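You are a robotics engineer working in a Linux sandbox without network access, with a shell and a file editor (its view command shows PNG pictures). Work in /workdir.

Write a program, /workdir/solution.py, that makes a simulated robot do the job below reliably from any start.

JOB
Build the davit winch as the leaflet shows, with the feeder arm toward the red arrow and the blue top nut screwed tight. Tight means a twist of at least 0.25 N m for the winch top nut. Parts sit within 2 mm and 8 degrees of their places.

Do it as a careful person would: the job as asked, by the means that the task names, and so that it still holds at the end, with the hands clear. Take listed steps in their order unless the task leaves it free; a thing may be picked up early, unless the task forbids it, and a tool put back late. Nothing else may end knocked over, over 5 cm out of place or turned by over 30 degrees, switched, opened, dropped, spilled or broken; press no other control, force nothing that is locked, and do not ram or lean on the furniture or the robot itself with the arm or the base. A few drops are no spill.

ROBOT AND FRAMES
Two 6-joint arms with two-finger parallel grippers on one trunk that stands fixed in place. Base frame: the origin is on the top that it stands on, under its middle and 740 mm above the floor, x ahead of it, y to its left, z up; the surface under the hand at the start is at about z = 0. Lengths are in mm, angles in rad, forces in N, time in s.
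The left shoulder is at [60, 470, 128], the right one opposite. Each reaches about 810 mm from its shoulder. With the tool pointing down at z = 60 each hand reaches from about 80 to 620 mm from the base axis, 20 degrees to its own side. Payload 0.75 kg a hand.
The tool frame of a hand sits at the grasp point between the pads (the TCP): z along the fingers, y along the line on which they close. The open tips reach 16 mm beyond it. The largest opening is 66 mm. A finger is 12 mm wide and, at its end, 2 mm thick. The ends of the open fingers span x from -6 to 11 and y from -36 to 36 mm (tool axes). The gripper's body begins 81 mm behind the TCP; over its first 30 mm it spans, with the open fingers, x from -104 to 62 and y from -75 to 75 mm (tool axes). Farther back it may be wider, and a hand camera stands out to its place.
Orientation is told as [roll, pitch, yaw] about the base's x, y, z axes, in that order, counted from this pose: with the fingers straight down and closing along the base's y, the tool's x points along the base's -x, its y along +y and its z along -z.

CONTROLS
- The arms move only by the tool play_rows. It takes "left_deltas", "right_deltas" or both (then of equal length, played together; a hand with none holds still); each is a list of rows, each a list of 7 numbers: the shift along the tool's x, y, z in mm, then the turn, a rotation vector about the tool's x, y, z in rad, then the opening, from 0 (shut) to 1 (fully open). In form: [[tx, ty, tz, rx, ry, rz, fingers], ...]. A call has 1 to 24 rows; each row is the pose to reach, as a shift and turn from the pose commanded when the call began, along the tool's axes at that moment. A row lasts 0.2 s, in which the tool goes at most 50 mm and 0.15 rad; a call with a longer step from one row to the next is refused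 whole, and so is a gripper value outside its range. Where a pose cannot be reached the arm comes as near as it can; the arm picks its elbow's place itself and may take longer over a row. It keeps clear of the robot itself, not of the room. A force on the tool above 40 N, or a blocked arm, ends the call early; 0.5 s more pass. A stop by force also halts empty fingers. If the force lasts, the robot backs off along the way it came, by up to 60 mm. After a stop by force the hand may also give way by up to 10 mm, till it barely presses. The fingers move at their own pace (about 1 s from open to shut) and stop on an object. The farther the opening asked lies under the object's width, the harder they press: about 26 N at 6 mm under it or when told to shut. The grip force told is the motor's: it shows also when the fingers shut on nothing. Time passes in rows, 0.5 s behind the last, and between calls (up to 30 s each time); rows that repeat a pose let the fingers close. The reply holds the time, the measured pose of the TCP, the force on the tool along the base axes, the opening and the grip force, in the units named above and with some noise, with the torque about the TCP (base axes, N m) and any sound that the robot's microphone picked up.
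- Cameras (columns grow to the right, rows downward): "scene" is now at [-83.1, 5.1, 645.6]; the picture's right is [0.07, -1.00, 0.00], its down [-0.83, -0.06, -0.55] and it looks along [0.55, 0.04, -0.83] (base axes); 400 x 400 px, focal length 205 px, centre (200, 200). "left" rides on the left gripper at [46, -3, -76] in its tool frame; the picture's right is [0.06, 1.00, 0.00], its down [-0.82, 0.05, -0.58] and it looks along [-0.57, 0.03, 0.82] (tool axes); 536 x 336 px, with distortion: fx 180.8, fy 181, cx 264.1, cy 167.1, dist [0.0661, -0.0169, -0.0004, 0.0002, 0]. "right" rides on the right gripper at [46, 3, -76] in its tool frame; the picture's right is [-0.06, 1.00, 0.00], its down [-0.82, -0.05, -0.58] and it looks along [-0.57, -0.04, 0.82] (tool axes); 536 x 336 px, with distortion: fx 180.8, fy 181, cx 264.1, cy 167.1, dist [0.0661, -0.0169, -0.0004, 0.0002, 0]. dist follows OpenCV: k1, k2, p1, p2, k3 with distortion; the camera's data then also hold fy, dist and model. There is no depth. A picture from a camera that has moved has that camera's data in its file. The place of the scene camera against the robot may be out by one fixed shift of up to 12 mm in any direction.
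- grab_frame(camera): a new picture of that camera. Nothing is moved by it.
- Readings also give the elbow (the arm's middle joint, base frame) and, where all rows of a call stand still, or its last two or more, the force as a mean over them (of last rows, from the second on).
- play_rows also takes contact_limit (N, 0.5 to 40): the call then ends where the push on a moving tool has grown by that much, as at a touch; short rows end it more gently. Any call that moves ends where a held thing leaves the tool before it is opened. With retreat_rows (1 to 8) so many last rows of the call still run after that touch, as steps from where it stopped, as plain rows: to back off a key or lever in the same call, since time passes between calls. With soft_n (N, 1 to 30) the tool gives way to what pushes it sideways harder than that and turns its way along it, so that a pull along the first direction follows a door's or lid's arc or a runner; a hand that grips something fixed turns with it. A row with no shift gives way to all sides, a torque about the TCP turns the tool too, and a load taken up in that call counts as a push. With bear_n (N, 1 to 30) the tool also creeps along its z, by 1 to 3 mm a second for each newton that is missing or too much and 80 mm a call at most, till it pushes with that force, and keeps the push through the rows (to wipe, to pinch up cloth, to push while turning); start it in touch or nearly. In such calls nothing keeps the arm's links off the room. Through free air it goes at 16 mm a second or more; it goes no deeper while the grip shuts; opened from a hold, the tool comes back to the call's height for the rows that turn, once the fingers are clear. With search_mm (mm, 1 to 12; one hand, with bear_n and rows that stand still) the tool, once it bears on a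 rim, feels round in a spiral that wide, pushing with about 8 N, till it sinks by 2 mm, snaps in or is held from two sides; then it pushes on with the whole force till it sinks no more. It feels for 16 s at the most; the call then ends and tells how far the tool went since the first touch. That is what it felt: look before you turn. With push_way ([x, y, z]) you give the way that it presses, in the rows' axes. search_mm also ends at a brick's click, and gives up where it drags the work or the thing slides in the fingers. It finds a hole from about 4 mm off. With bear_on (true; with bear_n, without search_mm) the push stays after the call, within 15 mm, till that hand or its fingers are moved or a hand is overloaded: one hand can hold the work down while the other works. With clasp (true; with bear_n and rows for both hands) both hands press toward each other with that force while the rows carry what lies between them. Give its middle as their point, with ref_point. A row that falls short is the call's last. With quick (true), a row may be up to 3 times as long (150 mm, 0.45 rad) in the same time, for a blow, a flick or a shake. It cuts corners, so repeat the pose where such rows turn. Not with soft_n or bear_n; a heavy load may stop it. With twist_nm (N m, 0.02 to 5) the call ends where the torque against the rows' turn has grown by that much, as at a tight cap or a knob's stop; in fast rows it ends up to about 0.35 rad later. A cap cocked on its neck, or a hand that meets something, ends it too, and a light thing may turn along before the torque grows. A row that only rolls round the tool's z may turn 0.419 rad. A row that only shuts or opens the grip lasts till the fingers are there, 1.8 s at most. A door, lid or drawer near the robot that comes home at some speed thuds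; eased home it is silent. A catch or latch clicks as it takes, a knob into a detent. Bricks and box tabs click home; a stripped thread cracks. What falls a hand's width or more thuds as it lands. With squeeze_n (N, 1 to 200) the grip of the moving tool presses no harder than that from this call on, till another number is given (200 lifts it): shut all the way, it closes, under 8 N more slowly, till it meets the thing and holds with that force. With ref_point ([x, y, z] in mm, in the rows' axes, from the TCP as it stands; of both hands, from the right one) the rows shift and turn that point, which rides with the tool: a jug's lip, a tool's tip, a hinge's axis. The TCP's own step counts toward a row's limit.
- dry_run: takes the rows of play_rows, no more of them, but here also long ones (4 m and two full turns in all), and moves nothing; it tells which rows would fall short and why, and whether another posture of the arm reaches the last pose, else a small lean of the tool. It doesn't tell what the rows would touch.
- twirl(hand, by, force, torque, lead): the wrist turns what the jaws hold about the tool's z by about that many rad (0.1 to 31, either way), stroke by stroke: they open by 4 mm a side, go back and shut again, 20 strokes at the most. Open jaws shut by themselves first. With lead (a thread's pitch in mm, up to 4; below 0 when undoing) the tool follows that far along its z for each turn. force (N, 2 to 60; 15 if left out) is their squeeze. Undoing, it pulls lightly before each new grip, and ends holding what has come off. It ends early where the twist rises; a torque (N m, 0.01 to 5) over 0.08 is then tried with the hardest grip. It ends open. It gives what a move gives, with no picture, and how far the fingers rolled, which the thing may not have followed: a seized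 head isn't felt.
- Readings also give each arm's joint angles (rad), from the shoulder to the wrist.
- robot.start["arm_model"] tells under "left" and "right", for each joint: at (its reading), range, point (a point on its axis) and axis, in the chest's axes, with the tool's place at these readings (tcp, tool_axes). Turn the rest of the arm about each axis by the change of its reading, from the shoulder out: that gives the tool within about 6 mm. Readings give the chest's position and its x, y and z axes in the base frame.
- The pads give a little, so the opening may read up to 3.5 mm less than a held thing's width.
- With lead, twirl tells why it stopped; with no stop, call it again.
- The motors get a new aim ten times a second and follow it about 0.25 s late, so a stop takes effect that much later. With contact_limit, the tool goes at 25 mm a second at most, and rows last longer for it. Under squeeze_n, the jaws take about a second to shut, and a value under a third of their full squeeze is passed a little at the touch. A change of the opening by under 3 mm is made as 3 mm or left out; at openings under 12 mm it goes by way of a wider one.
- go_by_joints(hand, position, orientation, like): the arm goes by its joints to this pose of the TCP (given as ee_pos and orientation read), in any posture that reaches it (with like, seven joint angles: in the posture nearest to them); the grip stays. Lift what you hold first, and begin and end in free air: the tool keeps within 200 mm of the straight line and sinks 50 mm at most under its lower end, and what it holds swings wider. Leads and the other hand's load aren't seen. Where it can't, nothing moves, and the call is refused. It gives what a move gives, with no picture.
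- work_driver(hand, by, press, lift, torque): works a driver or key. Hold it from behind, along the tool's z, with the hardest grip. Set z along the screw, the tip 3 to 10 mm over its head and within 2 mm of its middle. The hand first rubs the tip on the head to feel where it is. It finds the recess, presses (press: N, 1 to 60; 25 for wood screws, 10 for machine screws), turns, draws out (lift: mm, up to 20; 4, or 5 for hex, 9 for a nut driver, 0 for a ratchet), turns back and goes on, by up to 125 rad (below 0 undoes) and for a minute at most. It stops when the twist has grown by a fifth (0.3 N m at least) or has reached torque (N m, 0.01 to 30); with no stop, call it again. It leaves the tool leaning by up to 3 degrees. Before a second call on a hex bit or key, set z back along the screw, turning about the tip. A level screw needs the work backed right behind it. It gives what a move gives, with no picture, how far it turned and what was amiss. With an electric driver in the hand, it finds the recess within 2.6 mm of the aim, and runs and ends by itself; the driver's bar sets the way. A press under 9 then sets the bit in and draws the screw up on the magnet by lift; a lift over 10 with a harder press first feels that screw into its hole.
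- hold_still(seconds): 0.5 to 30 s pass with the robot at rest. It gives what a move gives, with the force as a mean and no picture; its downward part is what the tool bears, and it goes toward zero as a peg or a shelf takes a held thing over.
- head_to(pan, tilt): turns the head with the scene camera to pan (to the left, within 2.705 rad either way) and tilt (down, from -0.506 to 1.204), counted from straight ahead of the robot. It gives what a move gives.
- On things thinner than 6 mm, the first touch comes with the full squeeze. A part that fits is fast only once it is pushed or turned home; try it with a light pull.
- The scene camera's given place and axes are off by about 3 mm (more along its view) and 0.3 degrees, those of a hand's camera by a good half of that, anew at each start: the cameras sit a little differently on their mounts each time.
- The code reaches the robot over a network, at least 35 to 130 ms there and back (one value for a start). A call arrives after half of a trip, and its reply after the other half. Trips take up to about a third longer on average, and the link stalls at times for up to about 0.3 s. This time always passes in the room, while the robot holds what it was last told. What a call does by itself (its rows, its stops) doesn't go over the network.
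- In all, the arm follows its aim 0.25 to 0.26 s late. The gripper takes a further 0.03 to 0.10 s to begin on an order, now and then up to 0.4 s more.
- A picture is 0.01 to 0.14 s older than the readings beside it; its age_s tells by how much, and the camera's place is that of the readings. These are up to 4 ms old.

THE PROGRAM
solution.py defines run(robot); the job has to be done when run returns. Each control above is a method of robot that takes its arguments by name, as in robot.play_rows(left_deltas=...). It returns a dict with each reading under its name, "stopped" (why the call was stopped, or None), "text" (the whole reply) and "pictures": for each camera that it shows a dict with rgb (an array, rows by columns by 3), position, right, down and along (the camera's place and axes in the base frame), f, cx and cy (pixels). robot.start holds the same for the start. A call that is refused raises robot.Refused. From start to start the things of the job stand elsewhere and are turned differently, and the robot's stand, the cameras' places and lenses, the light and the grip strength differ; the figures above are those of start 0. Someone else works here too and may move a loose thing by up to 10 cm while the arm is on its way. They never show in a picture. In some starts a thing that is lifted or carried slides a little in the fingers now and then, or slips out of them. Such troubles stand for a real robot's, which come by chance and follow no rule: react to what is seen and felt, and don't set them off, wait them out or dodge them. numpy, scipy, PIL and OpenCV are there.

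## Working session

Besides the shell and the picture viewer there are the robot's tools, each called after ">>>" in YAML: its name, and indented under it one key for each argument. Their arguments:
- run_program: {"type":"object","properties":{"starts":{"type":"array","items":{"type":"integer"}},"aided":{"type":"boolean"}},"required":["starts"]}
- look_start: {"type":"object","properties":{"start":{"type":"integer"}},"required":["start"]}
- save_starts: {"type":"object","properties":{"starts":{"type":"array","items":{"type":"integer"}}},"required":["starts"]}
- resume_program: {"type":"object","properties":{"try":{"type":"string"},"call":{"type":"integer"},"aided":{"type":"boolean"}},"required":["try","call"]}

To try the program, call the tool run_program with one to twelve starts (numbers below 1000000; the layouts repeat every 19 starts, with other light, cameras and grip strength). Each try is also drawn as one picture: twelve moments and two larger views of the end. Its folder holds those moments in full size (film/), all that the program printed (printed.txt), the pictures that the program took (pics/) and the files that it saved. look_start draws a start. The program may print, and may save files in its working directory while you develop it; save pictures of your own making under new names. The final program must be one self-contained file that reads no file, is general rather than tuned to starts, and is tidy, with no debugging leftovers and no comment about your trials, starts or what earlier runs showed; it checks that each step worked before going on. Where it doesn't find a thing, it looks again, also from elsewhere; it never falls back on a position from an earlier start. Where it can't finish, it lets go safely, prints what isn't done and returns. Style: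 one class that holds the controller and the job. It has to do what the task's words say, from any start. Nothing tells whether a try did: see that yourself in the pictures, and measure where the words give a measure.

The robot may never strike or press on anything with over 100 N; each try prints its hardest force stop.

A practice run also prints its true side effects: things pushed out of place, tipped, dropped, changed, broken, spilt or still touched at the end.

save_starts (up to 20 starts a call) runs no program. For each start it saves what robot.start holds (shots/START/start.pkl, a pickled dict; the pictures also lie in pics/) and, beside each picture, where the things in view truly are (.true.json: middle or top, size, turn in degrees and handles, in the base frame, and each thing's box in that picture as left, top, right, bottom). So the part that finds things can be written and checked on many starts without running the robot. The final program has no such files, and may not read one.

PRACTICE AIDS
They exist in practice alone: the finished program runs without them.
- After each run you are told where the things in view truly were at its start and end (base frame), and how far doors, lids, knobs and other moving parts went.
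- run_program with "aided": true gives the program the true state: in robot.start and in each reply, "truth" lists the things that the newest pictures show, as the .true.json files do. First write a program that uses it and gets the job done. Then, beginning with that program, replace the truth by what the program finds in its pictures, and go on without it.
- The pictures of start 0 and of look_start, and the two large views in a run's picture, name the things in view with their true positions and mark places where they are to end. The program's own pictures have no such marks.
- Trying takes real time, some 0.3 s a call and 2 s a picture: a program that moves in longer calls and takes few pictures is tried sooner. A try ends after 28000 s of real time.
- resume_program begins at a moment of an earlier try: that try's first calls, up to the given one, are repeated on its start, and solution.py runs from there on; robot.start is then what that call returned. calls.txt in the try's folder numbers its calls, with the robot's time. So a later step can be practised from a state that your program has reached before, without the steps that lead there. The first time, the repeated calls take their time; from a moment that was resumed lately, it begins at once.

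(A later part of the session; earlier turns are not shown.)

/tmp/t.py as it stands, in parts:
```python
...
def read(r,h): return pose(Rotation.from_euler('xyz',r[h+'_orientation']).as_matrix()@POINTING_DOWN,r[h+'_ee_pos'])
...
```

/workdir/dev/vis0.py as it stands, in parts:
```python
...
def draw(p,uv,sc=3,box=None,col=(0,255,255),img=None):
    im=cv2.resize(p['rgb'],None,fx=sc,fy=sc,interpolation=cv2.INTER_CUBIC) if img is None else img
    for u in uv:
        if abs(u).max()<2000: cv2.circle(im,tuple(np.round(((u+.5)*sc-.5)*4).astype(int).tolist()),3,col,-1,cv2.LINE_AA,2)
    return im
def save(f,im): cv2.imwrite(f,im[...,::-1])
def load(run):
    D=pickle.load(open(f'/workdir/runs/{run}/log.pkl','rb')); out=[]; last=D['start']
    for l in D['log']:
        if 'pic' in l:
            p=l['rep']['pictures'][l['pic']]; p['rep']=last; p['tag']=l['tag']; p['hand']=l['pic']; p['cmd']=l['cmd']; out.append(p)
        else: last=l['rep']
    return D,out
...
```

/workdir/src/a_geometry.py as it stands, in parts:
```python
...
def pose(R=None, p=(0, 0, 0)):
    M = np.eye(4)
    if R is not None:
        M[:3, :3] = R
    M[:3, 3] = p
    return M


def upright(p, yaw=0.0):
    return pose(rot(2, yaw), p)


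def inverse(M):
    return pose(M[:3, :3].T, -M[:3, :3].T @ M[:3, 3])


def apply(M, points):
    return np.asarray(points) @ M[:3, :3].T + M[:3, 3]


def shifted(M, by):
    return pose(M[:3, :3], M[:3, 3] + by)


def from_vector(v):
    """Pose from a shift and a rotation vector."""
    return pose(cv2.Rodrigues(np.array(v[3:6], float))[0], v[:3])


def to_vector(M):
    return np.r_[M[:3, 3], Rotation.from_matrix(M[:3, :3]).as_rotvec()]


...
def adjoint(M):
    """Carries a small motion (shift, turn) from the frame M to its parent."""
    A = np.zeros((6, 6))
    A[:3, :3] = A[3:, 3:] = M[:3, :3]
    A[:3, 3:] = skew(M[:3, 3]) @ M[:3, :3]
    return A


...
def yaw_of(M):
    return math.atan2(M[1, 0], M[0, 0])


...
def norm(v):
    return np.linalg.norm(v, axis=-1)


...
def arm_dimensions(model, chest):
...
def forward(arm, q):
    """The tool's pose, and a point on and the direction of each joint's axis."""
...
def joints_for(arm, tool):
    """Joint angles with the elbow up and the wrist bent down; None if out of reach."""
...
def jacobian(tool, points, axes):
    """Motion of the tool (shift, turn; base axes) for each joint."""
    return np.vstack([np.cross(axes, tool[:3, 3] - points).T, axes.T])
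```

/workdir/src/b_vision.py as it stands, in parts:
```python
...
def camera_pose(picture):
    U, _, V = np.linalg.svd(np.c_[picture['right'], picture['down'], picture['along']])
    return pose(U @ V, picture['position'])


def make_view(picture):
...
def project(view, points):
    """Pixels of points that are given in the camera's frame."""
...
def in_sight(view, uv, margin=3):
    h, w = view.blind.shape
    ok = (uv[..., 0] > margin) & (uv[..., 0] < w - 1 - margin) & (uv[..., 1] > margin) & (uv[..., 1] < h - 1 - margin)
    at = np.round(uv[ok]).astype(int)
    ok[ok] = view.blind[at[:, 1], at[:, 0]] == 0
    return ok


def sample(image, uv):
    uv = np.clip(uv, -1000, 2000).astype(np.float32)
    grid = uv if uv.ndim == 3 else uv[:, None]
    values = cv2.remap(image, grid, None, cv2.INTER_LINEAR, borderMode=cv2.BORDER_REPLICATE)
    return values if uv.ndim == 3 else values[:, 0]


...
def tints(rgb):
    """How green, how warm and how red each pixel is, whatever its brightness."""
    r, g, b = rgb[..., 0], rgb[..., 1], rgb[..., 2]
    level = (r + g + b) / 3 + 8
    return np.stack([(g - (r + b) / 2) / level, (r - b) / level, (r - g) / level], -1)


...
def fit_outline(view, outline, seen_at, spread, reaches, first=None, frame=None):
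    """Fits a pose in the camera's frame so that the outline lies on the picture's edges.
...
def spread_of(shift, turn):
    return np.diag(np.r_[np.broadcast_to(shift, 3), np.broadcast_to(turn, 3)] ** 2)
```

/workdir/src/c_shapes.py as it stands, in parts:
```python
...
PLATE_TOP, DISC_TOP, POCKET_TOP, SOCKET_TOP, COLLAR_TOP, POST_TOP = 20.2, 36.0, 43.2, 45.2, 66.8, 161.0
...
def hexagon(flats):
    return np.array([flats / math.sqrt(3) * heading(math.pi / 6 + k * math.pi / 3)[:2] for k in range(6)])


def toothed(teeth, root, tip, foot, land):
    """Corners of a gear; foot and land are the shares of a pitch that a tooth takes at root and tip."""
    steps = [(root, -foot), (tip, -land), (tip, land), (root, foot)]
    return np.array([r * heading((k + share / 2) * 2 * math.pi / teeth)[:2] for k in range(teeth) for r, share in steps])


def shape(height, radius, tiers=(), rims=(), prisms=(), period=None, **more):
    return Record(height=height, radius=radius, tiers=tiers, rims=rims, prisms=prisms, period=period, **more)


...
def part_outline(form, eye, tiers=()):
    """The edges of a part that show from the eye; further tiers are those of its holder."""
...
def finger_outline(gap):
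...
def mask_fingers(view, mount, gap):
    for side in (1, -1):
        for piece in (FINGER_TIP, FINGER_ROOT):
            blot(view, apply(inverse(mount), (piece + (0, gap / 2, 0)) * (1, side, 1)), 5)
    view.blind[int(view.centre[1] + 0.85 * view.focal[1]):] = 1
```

View /tmp/m1.png

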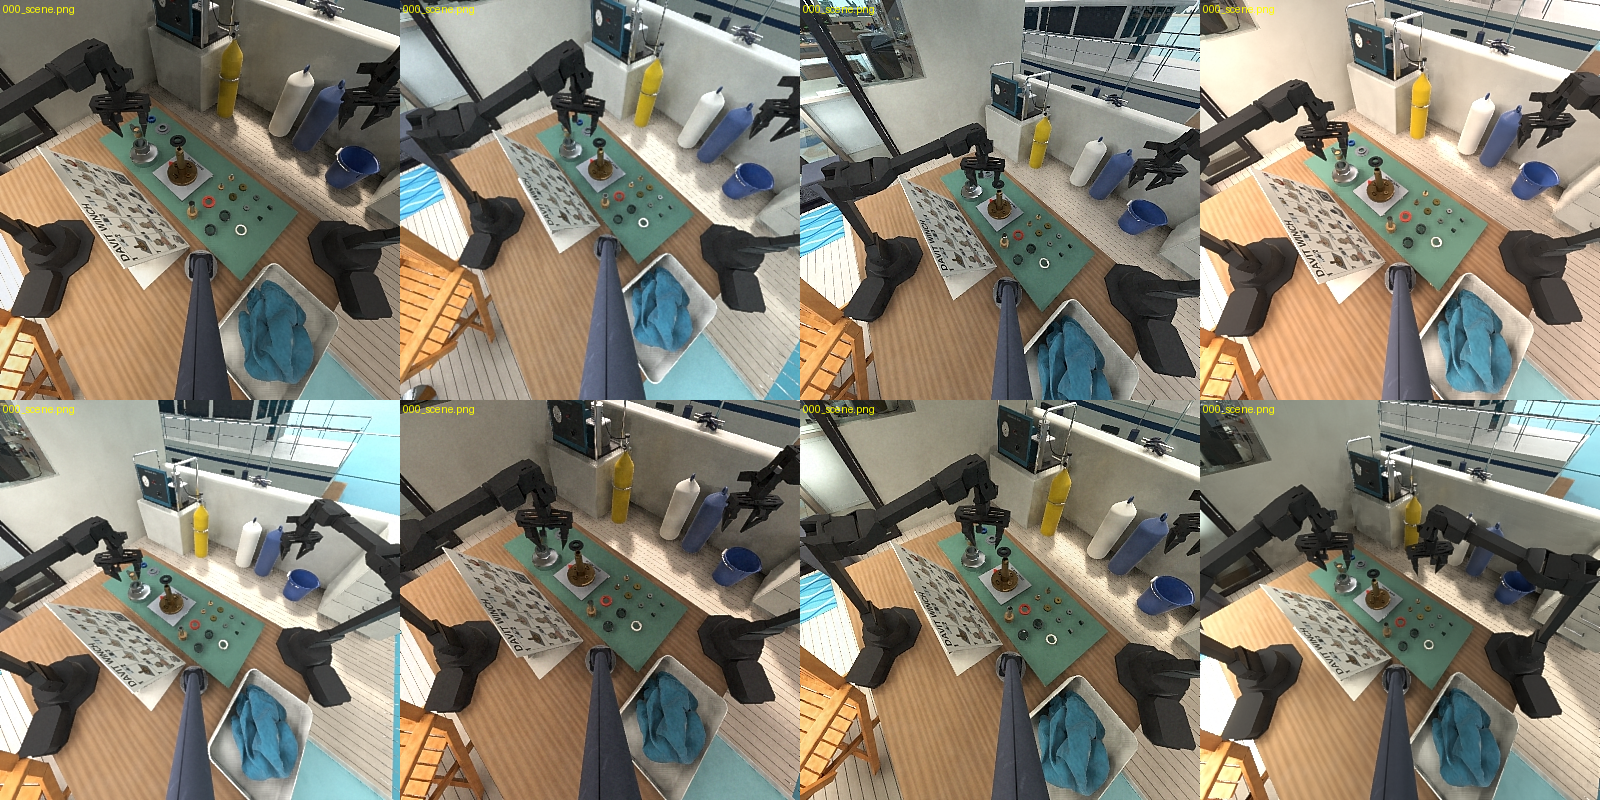

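```bash
cd /workdir; cat > src/d_find.py <<'E'
from c_shapes import *  #DEV


# ---------------------------------------------------------------- coarse search in a picture

def from_above(view, centre, z, half, step):
    """The picture redrawn as a map of the level z (rows along y, columns along x), and where it shows anything."""
    ticks = np.arange(-round(half / step), round(half / step) + 1) * step
    places = np.stack([*np.meshgrid(centre[0] + ticks, centre[1] + ticks), np.full((len(ticks),) * 2, z)], -1)
    points = apply(inverse(view.camera), places)
    uv = project(view, points)
    return Record(rgb=sample(view.soft, uv), places=places, step=step, shown=(points[..., 2] > 15) & in_sight(view, uv))


def greenness(rgb):
    return np.clip((rgb[..., 1] - rgb[..., 0]) / (rgb[..., 1] + 6) / 0.12 - 0.4, 0, 1) * (rgb[..., 1] > 0.92 * rgb[..., 2])


def slide(image, kernel):
    return cv2.filter2D(image.astype(np.float32), -1, kernel.astype(np.float32), borderType=cv2.BORDER_CONSTANT)


def spot_pedestal(view, centre, half, yaws):
    """The pose at which grey plate, bronze disc, red arrow and the mat around them match best, and the match."""
    chart = from_above(view, centre, PLATE_TOP + 4, half + 130, 3.0)
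    _, warm, red = np.moveaxis(tints(chart.rgb), -1, 0)
    green = greenness(chart.rgb)
    arrow = np.clip((red - 0.55) / 0.3, 0, 1)
    bronze = np.clip((warm - 0.25) / 0.25, 0, 1) * (1 - arrow)
    grey = np.clip(1.5 - (abs(warm) + abs(red)) / 0.3, 0, 1) * (1 - green) * (chart.rgb.mean(-1) > 45)
    ticks = np.arange(-44, 45) * chart.step
    cells = np.stack(np.meshgrid(ticks, ticks), -1)
    best = (-1.0, None)
    for yaw in yaws:
        x, y = np.moveaxis(cells @ rot(2, yaw)[:2, :2], -1, 0)
        beyond, radius = np.maximum(abs(x) - 90, abs(y) - 85), np.hypot(x, y)
        regions = [(bronze, radius < 56, 0.25), (grey, (radius > 66) & (beyond < -2), 0.35),
                   (green, (beyond > 3) & (beyond < 18), 0.3), (arrow, np.hypot(x - 72, y) < 9, 0.1)]
        match = sum(weight * slide(look * chart.shown, region)
                    / np.maximum(slide(chart.shown, region), 0.6 * region.sum()) for look, region, weight in regions)
        at = np.unravel_index(match.argmax(), match.shape)
        if match[at] > best[0]:
            best = (float(match[at]), upright([*chart.places[at][:2], 0], yaw))
    return best[1], best[0]


# ---------------------------------------------------------------- how far the arms are from their readings
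# The errors are: six joint offsets, the give of five joints under weight, a shift of the arm's foot,
# and six joint offsets that are forgotten as the arm moves on.

ERROR_SPREAD = np.r_[np.full(6, 0.03), np.full(5, 0.012), 8.0, 8.0, 2.0, np.full(6, 0.003)]
PASSING = slice(14, 20)


def joint_errors(arm, q):
    """Matrix that turns the errors into joint angles at this posture."""
    tool, points, axes = forward(arm, q)
    places = [(points[1] + points[2]) / 2, (points[2] + points[3]) / 2, (points[3] + tool[:3, 3]) / 2]
    weights = [(0.8, 2), (0.7, 4), (1.0, 6)]
    loads = np.zeros(6)
    for place, (mass, joints) in zip(places, weights):
        loads[:joints] -= mass * (np.cross(place - points, UP) * axes).sum(1)[:joints]
    give = np.diag(loads / [1, 600, 400, 100, 100, 100])[:, 1:]
    return np.hstack([np.eye(6), give, np.zeros((6, 3)), np.eye(6)])


def true_pose(arm, q, read):
    """Where the tool truly is, and how it moves (shift, turn; base axes) with each of the errors."""
    E = joint_errors(arm, q)
    tool, points, axes = forward(arm, q + E @ arm.errors)
    G = jacobian(tool, points, axes) @ E
    G[:3, 11:14] = np.eye(3)
    return shifted(tool @ inverse(forward(arm, q)[0]) @ read, arm.errors[11:14]), G


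def readings_for(arm, tool):
    """The joint readings at which the tool truly has this pose; None if out of reach."""
    q = joints_for(arm, shifted(tool, -arm.errors[11:14]))
    if q is None:
        return None
    guess = q - arm.errors[:6]
    return q - joint_errors(arm, guess) @ arm.errors


def observe(arm, view, outline, place, spread, reaches, first=None, least=(0.5, 12)):
    """Fits a thing that is expected at place, and refines the arm's errors from it. None if it doesn't fit."""
    tool, G = true_pose(arm, view.joints, view.read)
    camera = tool @ arm.mount
    G = -adjoint(inverse(place) @ pose(p=tool[:3, 3])) @ G
    jitter = adjoint(inverse(place) @ camera)
    total = G @ arm.doubt @ G.T + jitter @ spread_of(0.15, 0.001) @ jitter.T + spread
    expected = inverse(camera) @ place
    fit = fit_outline(view, outline, expected, total, reaches, None if first is None else inverse(camera) @ first)
    if fit.support < least[0] or fit.count < least[1]:
        return None
    surprise = np.linalg.solve(total, to_vector(inverse(expected) @ fit.pose))
    gain = np.linalg.solve(total, G @ arm.doubt).T
    fit.errors = arm.errors + arm.doubt @ G.T @ surprise
    fit.doubt = arm.doubt - gain @ (total - 3 * fit.spread @ np.linalg.solve(total + 2 * fit.spread, total)) @ gain.T
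    fit.doubt = (fit.doubt + fit.doubt.T) / 2
    fit.place = place @ from_vector(spread @ surprise)
    fit.oddness = math.sqrt(max(0.0, surprise @ total @ surprise))
    return fit


def forget(arm, travel):
    """The passing errors fade with the angle that the joints have travelled."""
    keep = np.ones(len(ERROR_SPREAD))
    keep[PASSING] = np.exp(-abs(travel) / 0.15 - norm(travel) / 0.6 - 0.02)
    arm.errors = arm.errors * keep
    arm.doubt = arm.doubt * np.outer(keep, keep) + np.diag((1 - keep ** 2) * ERROR_SPREAD ** 2)
E
cat > dev/off.py <<'E'
import sys,glob,pickle,time; sys.path[:0]=['/workdir/dev','/workdir/src']
from d_find import *
import vis0
np.set_printoptions(precision=2,suppress=True,linewidth=200)
IDX=[0,1,3,4,5,6]
def toolpose(rep,h): return pose(Rotation.from_euler('xyz',rep[h+'_orientation']).as_matrix()@POINTING_DOWN,rep[h+'_ee_pos'])
def mkarm(S,h):
    a=arm_dimensions(S['arm_model'][h],np.array([0,0,128.])); a.name=h
    a.given=inverse(toolpose(S,h))@camera_pose(S['pictures'][h])
    r=fit_outline(make_view(S['pictures'][h]),lambda eye:finger_outline(66),inverse(a.given),spread_of([1.3,1.3,2],.002),(12,7,4,2,2),frame=np.eye(4))
    a.mount=inverse(r.pose); a.errors=np.zeros(20); a.doubt=np.diag(ERROR_SPREAD**2); a.q=None
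    return a
def mkview(a,p):
    v=make_view(p); v.joints=np.array(p['rep'][a.name+'_joint angles'])[IDX]; v.read=v.camera@inverse(a.given)
    mask_fingers(v,a.mount,p['rep'][a.name+'_finger_gap']); aim(a,v); return v
def aim(a,v): v.camera=true_pose(a,v.joints,v.read)[0]@a.mount
PED=upright([357.3,74.3,0],math.pi/4)
def overlay(v,items,sc=2):
    im=None
    for M,out in items:
        e=out(inverse(M)[:3,3]); P=apply(M,e[:,:3]); uv=project(v,P); ok=(P[:,2]>15)&in_sight(v,uv)
        im=vis0.draw({'rgb':v.rgb},uv[ok],sc,img=im)
    return im
E
cat > /tmp/a.py <<'E'
from off import *
for f in sorted(glob.glob('shots/*/start.pkl')):
    S=pickle.load(open(f,'rb')); v=make_view(S['pictures']['scene']); t=time.time()
    M,m=spot_pedestal(v,(350,0),300,np.radians(np.arange(0,360,10)))
    print(f[6:8],M[:2,3],round(math.degrees(yaw_of(M))),round(m,2),round(time.time()-t,2),end=' | ')
    a=mkarm(S,'left'); v=mkview(a,S['pictures']['left']|{'rep':S})
    M,m=spot_pedestal(v,PED[:2,3],50,np.radians(np.arange(0,360,5)))
    print(M[:2,3],round(math.degrees(yaw_of(M))),round(m,2),end=' ')
    r=observe(a,v,pedestal_outline,PED,np.zeros((6,6)),(12,9,6,4,3,2,2),first=M,least=(0,0))
    print(round(r.support,2),r.count,round(r.oddness,1),to_vector(inverse(v.camera)@PED@inverse(r.pose))*[1,1,1,57,57,57])
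E
PYTHONPATH=dev python3 /tmp/a.py
```

```text
Traceback (most recent call last):
  File "/tmp/a.py", line 1, in <module>
    from off import *
  File "/workdir/dev/off.py", line 2, in <module>
    from d_find import *
  File "/workdir/src/d_find.py", line 1, in <module>
    from c_shapes import *  #DEV
    ^^^^^^^^^^^^^^^^^^^^^^
  File "/workdir/src/c_shapes.py", line 1, in <module>
    from b_vision import *  #DEV
    ^^^^^^^^^^^^^^^^^^^^^^
  File "/workdir/src/b_vision.py", line 1, in <module>
    from a_geometry import *  #DEV
    ^^^^^^^^^^^^^^^^^^^^^^^^
  File "/workdir/src/a_geometry.py", line 10, in <module>
    import cv2
ModuleNotFoundError: No module named 'cv2'
```

```bash
cd /workdir; echo $PYTHONPATH; cp /tmp/a.py dev/t1.py; python3 dev/t1.py
```

```text
0/ [359.  84.] 50 0.88 1.91 | [360.3  83.3] 50 0.87 0.83 218 1.5 [ 2.    0.14 -0.4  -0.2  -2.33  1.76]
1/ [350.  75.] 50 0.86 2.57 | [360.3  80.3] 45 0.88 0.86 274 1.6 [-0.56  1.48 -2.47  1.5  -0.01 -2.05]
11 [359.  81.] 50 0.86 2.38 | [348.3  95.3] 45 0.91 0.81 259 2.6 [-5.06 -5.88 -4.09 -2.01 -1.89 -3.12]
13 [359.  75.] 50 0.79 2.48 | [351.3  65.3] 50 0.95 0.76 230 1.8 [ 0.64  0.36  3.31 -1.46  0.25  2.62]
14 [356.  75.] 50 0.86 2.43 | [357.3  71.3] 45 0.96 0.81 230 1.3 [ 2.43  2.22 -0.28  0.72  0.53 -1.77]
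15 [359.  72.] 50 0.84 2.56 | [366.3  86.3] 45 0.9 0.85 264 1.7 [-0.63 -0.53 -1.29  1.45 -1.46 -2.17]
16 [359.  66.] 50 0.84 2.23 | [369.3 101.3] 45 0.85 0.72 238 3.9 [ 5.46  0.69 -4.99  2.41 -4.76 -2.93]
2/ [362.  75.] 50 0.85 2.17 | [360.3  92.3] 45 0.95 0.82 237 1.7 [ 0.16 -2.68 -2.87  0.26 -2.62 -0.83]
3/ [362.  75.] 50 0.82 1.99 | [354.3  77.3] 45 0.86 0.88 277 0.9 [-2.93 -1.8  -0.51 -0.66  0.53 -1.21]
4/ [359.  69.] 40 0.86 2.58 | [366.3  62.3] 45 0.88 0.86 267 1.6 [4.09 4.59 0.63 1.93 0.94 1.26]
5/ [359.  69.] 50 0.84 2.52 | [363.3  65.3] 45 0.97 0.88 247 1.8 [6.57 5.97 1.66 1.89 0.11 2.25]
6/ [362.  81.] 50 0.87 2.26 | [342.3  62.3] 45 0.92 0.79 242 1.8 [-2.8   0.79  2.31 -1.39  2.39 -0.67]
7/ [365.  66.] 50 0.87 2.35 | [369.3  80.3] 45 0.96 0.84 257 1.7 [ 3.02  2.36 -0.25  2.13 -1.73  0.76]
8/ [353.  78.] 50 0.85 1.98 | [537.3 152.3] 0 0.0 0.0 0 0.0 [-0.  0.  0.  0.  0.  0.]
9/ [359.  78.] 50 0.84 2.58 | [339.3  71.3] 45 0.95 0.84 257 2.1 [-3.83 -2.79  0.91 -2.64  1.33 -1.08]
```

```bash
cd /workdir; cat > dev/dims.py <<'E'
from off import *
import gn
TRUE=[('pawl',209,-251),('pawl',167,-208),('small',251,-209),('small',209,-166),('large',297,-163),('large',255,-120),('axle',339,-120),('axle',297,-78),
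('ring',233,-28),('bearing',177,-85),('bearing',124,-32),('spacer',124,-138),('spindle',182,30),('drum',453,240),('jaw',544,106),('jaw',619,180),('feeder',579,289),('nut',679,240)]
D0=dict(
 pawl=[8.5,2,-5.3,5,-8.4,2.7,19], small=[9,11.7,.6,.3,4.3,10], large=[13.2,16,.6,.3,4.3,10], axle=[4,31,10,8],
 ring=[23.5,8,14.5], bearing=[19.5,16,14.5], spacer=[19,9,14.5], spindle=[8,85,11,97,15,35], drum=[59,26,79,20],
 jaw=[37,2.5,23,6,14,14.5], feeder=[22,29,37,24.6,8,44], nut=[18.3,20,.55,.2,11.3,14])
def form(k,d):
    if k=='pawl': return shape(0,0,prisms=[(np.array([(d[0],d[1]),(d[2],d[3]),(d[4],d[5]),(d[4],-d[5]),(d[2],-d[3]),(d[0],-d[1])]),0,d[6])])
    if k in('small','large','nut'): return shape(0,0,prisms=[(toothed(dict(small=10,large=14,nut=12)[k],*d[:4]),0,d[5])],rims=[(d[4],d[5])])
    if k=='axle': return shape(0,0,tiers=[(d[0],d[3],d[1]),(d[2],0,d[3])])
    if k in('ring','bearing','spacer'): return shape(0,0,tiers=[(d[0],0,d[1])],rims=[(d[2],d[1])])
    if k=='spindle': return shape(0,0,tiers=[(d[0],d[5],d[1]),(d[2],d[1],d[3]),(d[4],0,d[5])])
    if k=='drum': return shape(0,0,tiers=[(d[1],56,d[2])],rims=[(d[3],d[2])])
    if k=='jaw': return shape(0,0,tiers=[(d[0],0,d[1]),(d[2],d[3],d[4])],rims=[(d[5],d[4])])
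    if k=='feeder': return shape(0,0,tiers=[(d[0],d[1],d[2])],prisms=[(hexagon(d[3]),d[2],d[2]),(np.array([(d[5],-d[4]),(d[5],d[4]),(21,d[4]),(21,-d[4])]),d[2]-1,d[2])])
if __name__=='__main__':
  views=[]
  for run in ['008_start3','008_start14','008_start5']:
    D,P=vis0.load(run); S=D['start']
    for h in('left','right'):
        a=mkarm(S,h); ps=[p for p in P if p['hand']==h]; last=None
        for rnd in range(2):
          for i,p in enumerate(ps):
            v=mkview(a,p); forget(a,v.joints-last if last is not None else np.ones(6)); last=v.joints; aim(a,v)
            c=apply(inverse(v.camera),PED[:3,3]+[0,0,30]); 
            if c[2]>0 and in_sight(v,project(v,c[None]),-15 if 0 else 3)[0] and norm(c)<420:
                M,m=spot_pedestal(v,PED[:2,3],40,np.radians(np.arange(35,56,5))) if rnd==0 else (None,1)
                r=observe(a,v,pedestal_outline,PED,np.zeros((6,6)),(12,9,6,4,3,2,2) if rnd==0 else (5,3,2,2),first=M if i==0 else None) if m>.6 else None
                if r: a.errors,a.doubt=r.errors,r.doubt
                print(run,h,rnd,i,round(m,2),r and (round(r.support,2),r.count,round(r.oddness,1)),end=';') if rnd==0 else 0
            aim(a,v)
            if rnd: v.tag=(run,h,i); views.append(v); del v.soft
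        print('\n',a.errors[:11]*1000,a.errors[11:14])
  pickle.dump(views,open('/tmp/views.pkl','wb'))
  ims=[overlay(v,[(inverse(v.camera)@PED,pedestal_outline)]+[(inverse(v.camera)@upright([x,y,9],math.pi/4),lambda e,k=k:part_outline(form(k,D0[k]),e)) for k,x,y in TRUE])[:360,150:930] for v in [views[i] for i in(0,3,5,9,14,21,22,26,27,29)]]
  vis0.save('/tmp/m1.png',np.vstack([np.hstack(ims[i:i+2]) for i in range(0,10,2)]))
E
python3 dev/dims.py
```

```text
008_start3 left 0 0 0.9 (0.87, 281, 0.8);008_start3 left 0 1 0.92 (0.52, 169, 9.3);008_start3 left 0 11 0.65 (0.85, 112, 2.7);008_start3 left 0 12 0.71 (0.91, 161, 2.5);008_start3 left 0 13 0.91 (0.63, 175, 5.7);008_start3 left 0 14 0.87 None;008_start3 left 0 15 0.65 None;008_start3 left 0 16 0.92 None;008_start3 left 0 17 0.93 None;
 [-13.24 -15.31  30.48   4.34  -3.93 -41.09  -4.13   4.03  -6.46 -25.28   0.  ] [-7.76  7.33 -0.59]
008_start3 right 0 1 0.75 (0.89, 234, 0.8);008_start3 right 0 2 0.76 (0.88, 232, 0.5);008_start3 right 0 3 0.76 (0.87, 270, 0.5);008_start3 right 0 4 0.75 (0.9, 232, 0.5);008_start3 right 0 5 0.77 (0.86, 257, 0.6);008_start3 right 0 8 0.48 None;008_start3 right 0 11 0.62 (0.76, 157, 0.3);008_start3 right 0 12 0.63 (0.8, 184, 0.7);
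 [-5.16  0.26  4.89 15.24 -1.4  18.3   3.3  -2.43  2.37  0.63 -0.  ] [ 0.4  -1.55  1.11]
008_start14 left 0 0 0.92 (0.83, 270, 1.4);008_start14 left 0 1 0.93 None;008_start14 left 0 13 0.92 None;008_start14 left 0 14 0.87 None;008_start14 left 0 15 0.69 None;008_start14 left 0 16 0.94 None;008_start14 left 0 17 0.96 None;
 [  3.37   0.11  -4.5   12.03  18.7  -27.71   0.02  -0.75   0.04   0.43  -0.  ] [5.73 0.4  0.37]
008_start14 right 0 1 0.78 (0.87, 253, 1.6);008_start14 right 0 2 0.8 (0.87, 253, 0.8);008_start14 right 0 3 0.8 (0.9, 281, 1.3);008_start14 right 0 4 0.79 (0.89, 257, 0.5);008_start14 right 0 5 0.81 (0.85, 245, 1.0);008_start14 right 0 6 0.77 (0.88, 84, 1.1);008_start14 right 0 8 0.63 (0.88, 63, 0.7);008_start14 right 0 9 0.66 (0.82, 144, 0.4);008_start14 right 0 11 0.66 (0.86, 153, 0.8);008_start14 right 0 12 0.65 (0.78, 159, 1.2);008_start14 right 0 13 0.62 (0.89, 71, 0.8);
 [  9.64  -0.91   2.25  -0.71 -24.78 -58.63   2.38  -3.18   1.43  -2.34   0.  ] [-1.74 -2.2   0.75]
008_start5 left 0 0 0.92 (0.87, 293, 1.7);008_start5 left 0 1 0.84 None;008_start5 left 0 2 0.68 None;008_start5 left 0 11 0.55 None;008_start5 left 0 12 0.65 None;008_start5 left 0 13 0.86 None;008_start5 left 0 14 0.8 None;008_start5 left 0 15 0.59 None;008_start5 left 0 16 0.84 None;008_start5 left 0 17 0.85 None;
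 [-13.27   7.09  -8.29  38.22  -3.61  19.37   1.3   -1.39   0.15  -0.09   0.  ] [2.71 3.63 0.08]
008_start5 right 0 1 0.73 None;008_start5 right 0 2 0.73 None;008_start5 right 0 3 0.72 None;008_start5 right 0 4 0.7 None;008_start5 right 0 5 0.79 None;008_start5 right 0 6 0.49 None;008_start5 right 0 8 0.42 None;008_start5 right 0 11 0.6 None;008_start5 right 0 12 0.55 None;
 [0. 0. 0. 0. 0. 0. 0. 0. 0. 0. 0.] [0. 0. 0.]/workdir/src/b_vision.py:88: RuntimeWarning: invalid value encountered in divide
  return np.c_[a + (b - a) * along, np.tile((b - a) / norm(b - a), (count, 1))]
```

View /tmp/m1.png

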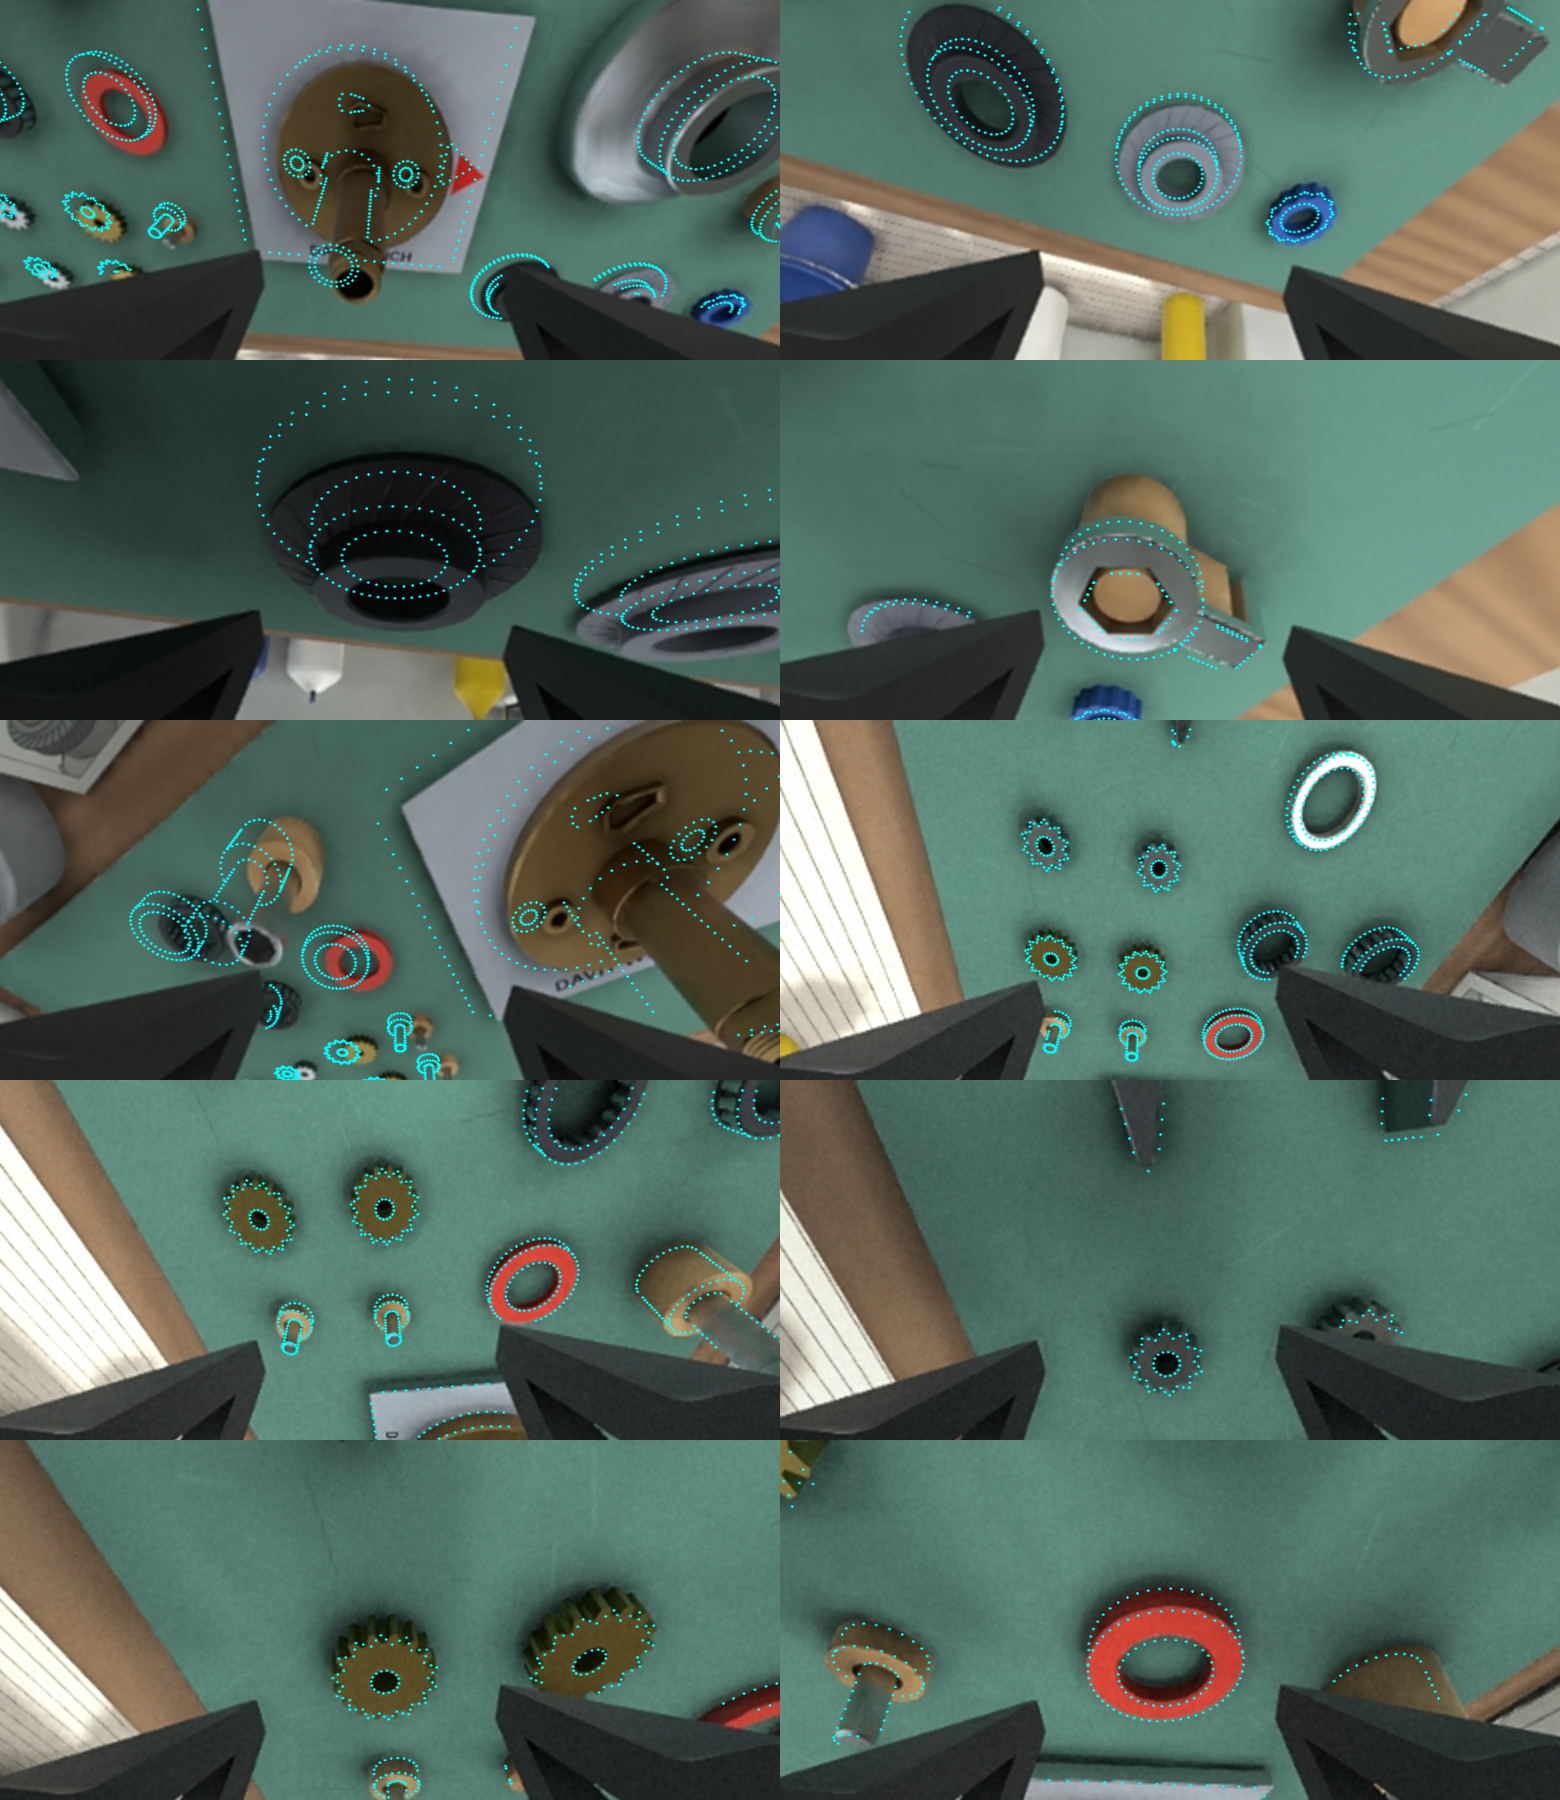

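```bash
cd /workdir; cat > dev/t2.py <<'E'
from off import *
for run in ['008_start3','008_start14','008_start5']:
    D,P=vis0.load(run); S=D['start']
    for h in('left',):
        a=mkarm(S,h); ps=[p for p in P if p['hand']==h]
        for i,p in enumerate(ps):
            v=mkview(a,p)
            M,m=spot_pedestal(v,PED[:2,3],40,np.radians(np.arange(35,56,5)))
            if m<.6: continue
            r=observe(a,v,pedestal_outline,PED,spread_of(3,.01),(12,9,6,4,3,2,2),first=M,least=(0,0))
            cam=PED@inverse(r.pose); T=cam@inverse(a.mount)
            qt=joints_for(a,T)
            print(run[4:],i,round(r.support,2),r.count,T[:3,3]-v.read[:3,3],'dq',((qt-v.joints)*1000).round(),'q',v.joints,'F',p['rep']['left_force'],'age',p['age_s'],(v.read[:3,3]-p['cmd']['left'][0]).round(0))
E
python3 dev/t2.py
```

```text
start3 0 0.88 283 [-0.72 -3.17 -0.35] dq [-1851.     1.     2.    50.   -12.  -299.] q [ 0.92  0.21  1.3  -0.02  1.48  0.13] F [-7.5, 8.2, -4.0] age 0.076 [-4.  4. -7.]
start3 1 0.83 274 [-1.27 -2.87 -1.14] dq [-1857.    -3.     9.    12.   -18.  -308.] q [ 0.93  0.32  1.24 -0.    1.6   0.14] F [-7.6, 10.3, -5.1] age 0.092 [-1.  4. -6.]
start3 2 0.63 109 [-5.26 -2.95  0.32] dq [-1512.   -26.    45.   109.   -45.  -338.] q [ 0.74  0.35  1.23 -0.04  1.33  0.14] F [-8.4, 6.7, -3.7] age 0.066 [-3.  3. -8.]
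start3 11 0.89 118 [-1.59 -0.59  0.12] dq [-939.  -18.   28.  -17.  -31.   89.] q [ 0.47  0.26  1.51  0.01  1.23 -0.06] F [-3.1, 2.1, -4.8] age 0.073 [ -3.   2. -14.]
start3 12 0.91 161 [-1.05 -1.31  0.13] dq [-1210.    -8.    15.   109.   -23.  -236.] q [ 0.6  -0.02  1.92 -0.05  0.76  0.1 ] F [9.4, -6.2, 1.2] age 0.067 [ -0.   1. -12.]
start3 13 0.88 236 [-1.41 -2.78 -0.39] dq [-1647.    -4.    10.    26.   -19.  -106.] q [ 0.82  0.25  1.33 -0.01  1.4   0.04] F [-8.4, 7.9, -4.4] age 0.074 [-1.  2. -9.]
start3 14 0.93 254 [-2.52 -3.65 -0.88] dq [-2288.     2.     2.  -132.   -16.   517.] q [ 1.14  0.13  1.6   0.07  1.2  -0.28] F [4.3, -11.6, 2.0] age 0.093 [  2.  -2. -12.]
start3 15 0.86 113 [-3.24 -3.07 -0.07] dq [-2481.     3.     4.  -210.   -20.   287.] q [ 1.23 -0.04  2.11  0.13  0.4  -0.18] F [4.1, -10.5, -0.4] age 0.068 [  1.   1. -11.]
start3 16 0.83 238 [-1.04 -3.66 -0.26] dq [-2132.     3.    -1.    92.   -12.  -578.] q [ 1.06  0.29  1.25 -0.04  1.46  0.27] F [-6.0, 11.4, -5.1] age 0.087 [-3.  2. -7.]
start3 17 0.81 248 [-1.18 -2.75 -1.53] dq [-1926.    -4.    10.    10.   -19.  -389.] q [ 0.96  0.48  0.99 -0.    1.69  0.18] F [-9.1, 13.8, -5.9] age 0.07 [-1.  2. -8.]
start14 0 0.84 272 [1.   0.59 1.42] dq [-1836.     4.   -11.    30.    10.  -288.] q [ 0.92  0.22  1.29 -0.02  1.48  0.13] F [-6.5, 8.0, -2.9] age 0.047 [-3.  2. -8.]
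start14 1 0.83 272 [0.62 0.59 1.07] dq [-1846.     2.    -7.    -5.     9.  -309.] q [ 0.93  0.32  1.23 -0.    1.6   0.14] F [-5.9, 9.9, -4.7] age 0.054 [-0.  2. -6.]
start14 2 0.69 127 [-3.93  0.03  0.3 ] dq [-1499.   -20.    32.    87.   -25.  -329.] q [ 0.74  0.35  1.23 -0.04  1.33  0.14] F [-7.7, 7.5, -2.3] age 0.047 [-3.  3. -8.]
start14 11 0.91 117 [-1.2   1.4   0.28] dq [-931.   -8.   10.  -36.   -4.   95.] q [ 0.47  0.27  1.51  0.02  1.23 -0.07] F [-0.3, 0.3, -4.7] age 0.024 [ -2.   1. -16.]
start14 12 0.9 153 [ 0.42  1.09 -0.69] dq [-1201.     1.     2.    89.    -2.  -245.] q [ 0.6  -0.02  1.91 -0.05  0.76  0.11] F [9.3, -6.2, 0.1] age 0.04 [ -1.   1. -12.]
start14 13 0.88 240 [0.14 0.19 1.02] dq [-1633.     4.   -10.     3.    11.   -99.] q [ 0.82  0.26  1.33 -0.01  1.4   0.04] F [-8.4, 7.2, -3.8] age 0.034 [-1.  1. -7.]
start14 14 0.9 232 [ 0.37 -0.35  1.63] dq [-2275.    -1.    -5.  -148.     6.   509.] q [ 1.14  0.12  1.6   0.07  1.2  -0.27] F [6.0, -11.5, 1.3] age 0.05 [ -0.  -0. -13.]
start14 15 0.87 131 [ 0.04 -0.91  1.09] dq [-2470.     0.    -4.  -239.     3.   297.] q [ 1.24 -0.03  2.11  0.12  0.41 -0.16] F [4.8, -9.6, -1.0] age 0.033 [ -0.   1. -12.]
start14 16 0.87 250 [0.98 0.59 1.78] dq [-2114.     1.   -11.    79.    11.  -568.] q [ 1.06  0.3   1.23 -0.05  1.46  0.27] F [-5.5, 10.4, -5.5] age 0.049 [-1.  1. -7.]
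start14 17 0.85 262 [0.4  0.76 1.48] dq [-1913.    -0.    -6.   -11.     7.  -387.] q [0.96 0.48 0.98 0.   1.7  0.18] F [-8.2, 12.2, -5.3] age 0.032 [-0.  2. -6.]
start5 0 0.88 294 [ 3.72  7.25 -0.42] dq [-1823.    21.   -30.    36.    51.  -222.] q [ 0.92  0.23  1.27 -0.02  1.49  0.14] F [-6.9, 9.8, -4.8] age 0.045 [-0. -2. -7.]
start5 1 0.87 282 [3.95 6.99 0.94] dq [-1830.    18.   -29.    -6.    50.  -227.] q [ 0.93  0.33  1.23 -0.    1.61  0.14] F [-7.2, 10.6, -5.3] age 0.046 [ 0.  1. -8.]
start5 2 0.37 81 [-11.64   7.21   0.54] dq [-1517.   -67.   107.   121.   -62.  -277.] q [ 0.74  0.36  1.2  -0.03  1.34  0.13] F [-8.8, 8.2, -2.7] age 0.023 [-2. -0. -7.]
start5 11 0.85 121 [-0.97  5.2  -1.52] dq [-934.    8.   -9.  -24.   28.  151.] q [ 0.47  0.26  1.5   0.01  1.24 -0.06] F [-3.6, 2.3, -5.4] age 0.033 [ -3.  -0. -14.]
start5 12 0.29 67 [-4.33 15.44 18.58] dq [-1197.   -38.   -31.   128.   105.  -137.] q [ 0.61 -0.02  1.91 -0.06  0.76  0.11] F [10.1, -6.5, 0.7] age 0.033 [  0.  -1. -11.]
start5 13 0.91 249 [ 2.88  7.24 -0.84] dq [-1619.    14.   -21.     6.    42.   -27.] q [ 0.82  0.26  1.32 -0.01  1.41  0.04] F [-7.6, 9.0, -6.1] age 0.053 [-2.  1. -8.]
start5 14 0.93 248 [ 5.32  7.29 -1.31] dq [-2253.    12.   -15.  -151.    43.   601.] q [ 1.14  0.11  1.61  0.07  1.2  -0.27] F [5.4, -11.7, 2.5] age 0.051 [ -1.   1. -12.]
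start5 15 0.39 72 [ 1.35 13.78  1.52] dq [-2420.   -30.    16.  -348.    51.   489.] q [ 1.23 -0.03  2.1   0.13  0.41 -0.19] F [3.9, -10.4, -1.0] age 0.027 [  1.   1. -11.]
start5 16 0.85 268 [ 4.9   8.02 -0.46] dq [-2098.    13.   -22.    74.    45.  -494.] q [ 1.06  0.29  1.25 -0.04  1.45  0.27] F [-6.5, 10.9, -5.2] age 0.045 [-1.  1. -9.]
start5 17 0.82 257 [4.02 7.32 1.24] dq [-1894.    18.   -33.    -9.    52.  -294.] q [0.96 0.48 0.99 0.   1.7  0.17] F [-9.3, 13.7, -5.6] age 0.033 [-0.  3. -8.]
```

```bash
cd /workdir; python3 - <<'E'
s=open('dev/off.py').read()
s=s.replace("v.joints=np.array(p['rep'][a.name+'_joint angles'])[IDX]; v.read=v.camera@inverse(a.given)","v.read=v.camera@inverse(a.given); v.joints=joints_for(a,v.read)")
s=s.replace("    v=make_view(p); v.read","    v=make_view(p); v.read").replace("    mask_fingers(v,a.mount","    if v.joints is None: v.joints=np.array(p['rep'][a.name+'_joint angles'])[IDX]*([-1,1,1,-1,1,-1] if a.name=='left' else 1)\n    mask_fingers(v,a.mount")
open('dev/off.py','w').write(s)
s=open('dev/dims.py').read()
s=s.replace("first=M if i==0 else None","first=M if not a.errors.any() else None").replace("print(run,h,rnd,i,round(m,2),","print(i,round(m,2),").replace("(hexagon(d[3]),d[2],d[2])","(hexagon(d[3]),d[2]-.01,d[2])").replace("(0,3,5,9,14,21,22,26,27,29)","(0,5,6,7,9,11,15,24,28,30)")
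open('dev/dims.py','w').write(s)
E
python3 dev/dims.py
```

```text
0 0.9 (0.88, 283, 0.9);1 0.91 (0.84, 275, 0.6);11 0.65 (0.89, 118, 0.9);12 0.7 (0.93, 163, 0.6);13 0.91 (0.88, 236, 0.5);14 0.87 (0.93, 254, 0.8);15 0.64 (0.87, 113, 0.5);16 0.91 (0.84, 239, 0.7);17 0.93 (0.81, 248, 0.6);
 [  4.28   8.22  -1.     2.31 -15.95 -19.83  -2.61  -0.38   2.97  -3.68   0.  ] [-5.56 -1.25  0.7 ]
1 0.75 (0.89, 235, 0.8);2 0.76 (0.88, 232, 0.5);3 0.76 (0.87, 270, 0.5);4 0.75 (0.88, 228, 0.5);5 0.77 (0.86, 257, 0.6);8 0.48 None;11 0.62 (0.75, 155, 0.4);12 0.63 (0.8, 184, 0.8);
 [-4.95 -0.18  5.05 15.31 -1.33 18.41  3.53 -2.3   2.15  0.5   0.  ] [ 0.56 -1.5   1.15]
0 0.92 (0.85, 274, 1.0);1 0.93 (0.83, 271, 0.6);11 0.63 (0.92, 119, 0.8);12 0.71 (0.9, 153, 0.7);13 0.93 (0.89, 243, 0.5);14 0.87 (0.9, 232, 0.8);15 0.65 (0.87, 130, 1.4);16 0.94 (0.87, 250, 1.2);17 0.95 (0.85, 263, 0.3);
 [  8.17   4.11  -5.75 -12.32   7.03 -23.73  -1.29  -0.02   0.42  -2.91  -0.  ] [-0.84 -0.44  0.5 ]
1 0.78 (0.87, 253, 1.6);2 0.8 (0.87, 254, 0.9);3 0.8 (0.91, 282, 1.3);4 0.79 (0.89, 258, 0.5);5 0.81 (0.85, 245, 1.0);6 0.77 (0.88, 84, 1.1);8 0.63 (0.88, 63, 0.7);9 0.66 (0.83, 146, 0.3);11 0.66 (0.86, 153, 0.9);12 0.65 (0.78, 159, 1.3);13 0.62 (0.89, 71, 0.8);
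 [  9.78  -1.1    2.16  -0.49 -24.58 -58.76   2.6   -3.09   1.51  -2.76  -0.  ] [-1.64 -2.23  0.75]
0 0.92 (0.87, 293, 2.1);1 0.92 (0.87, 283, 0.5);2 0.76 (0.84, 171, 0.5);11 0.64 (0.89, 127, 0.8);12 0.72 (0.91, 173, 0.9);13 0.96 (0.91, 250, 0.3);14 0.89 (0.93, 248, 0.7);15 0.66 (0.86, 138, 1.5);16 0.93 (0.86, 272, 0.9);17 0.96 (0.82, 255, 0.6);
 [  6.97   0.29   2.61 -11.63  39.76  37.53  -3.76   1.04  -0.53  -3.31  -0.  ] [ 8.26 -0.49 -0.42]
1 0.73 (0.91, 231, 2.3);2 0.81 (0.9, 228, 1.2);3 0.81 (0.87, 269, 0.6);4 0.78 (0.85, 211, 0.4);5 0.83 (0.85, 263, 1.0);11 0.66 (0.78, 180, 0.9);12 0.66 (0.77, 190, 1.2);
 [-6.11 -1.77  8.84 54.99 29.79 13.44 -1.07 -2.88 -2.67  5.18 -0.  ] [10.85 -6.24  1.75]
```

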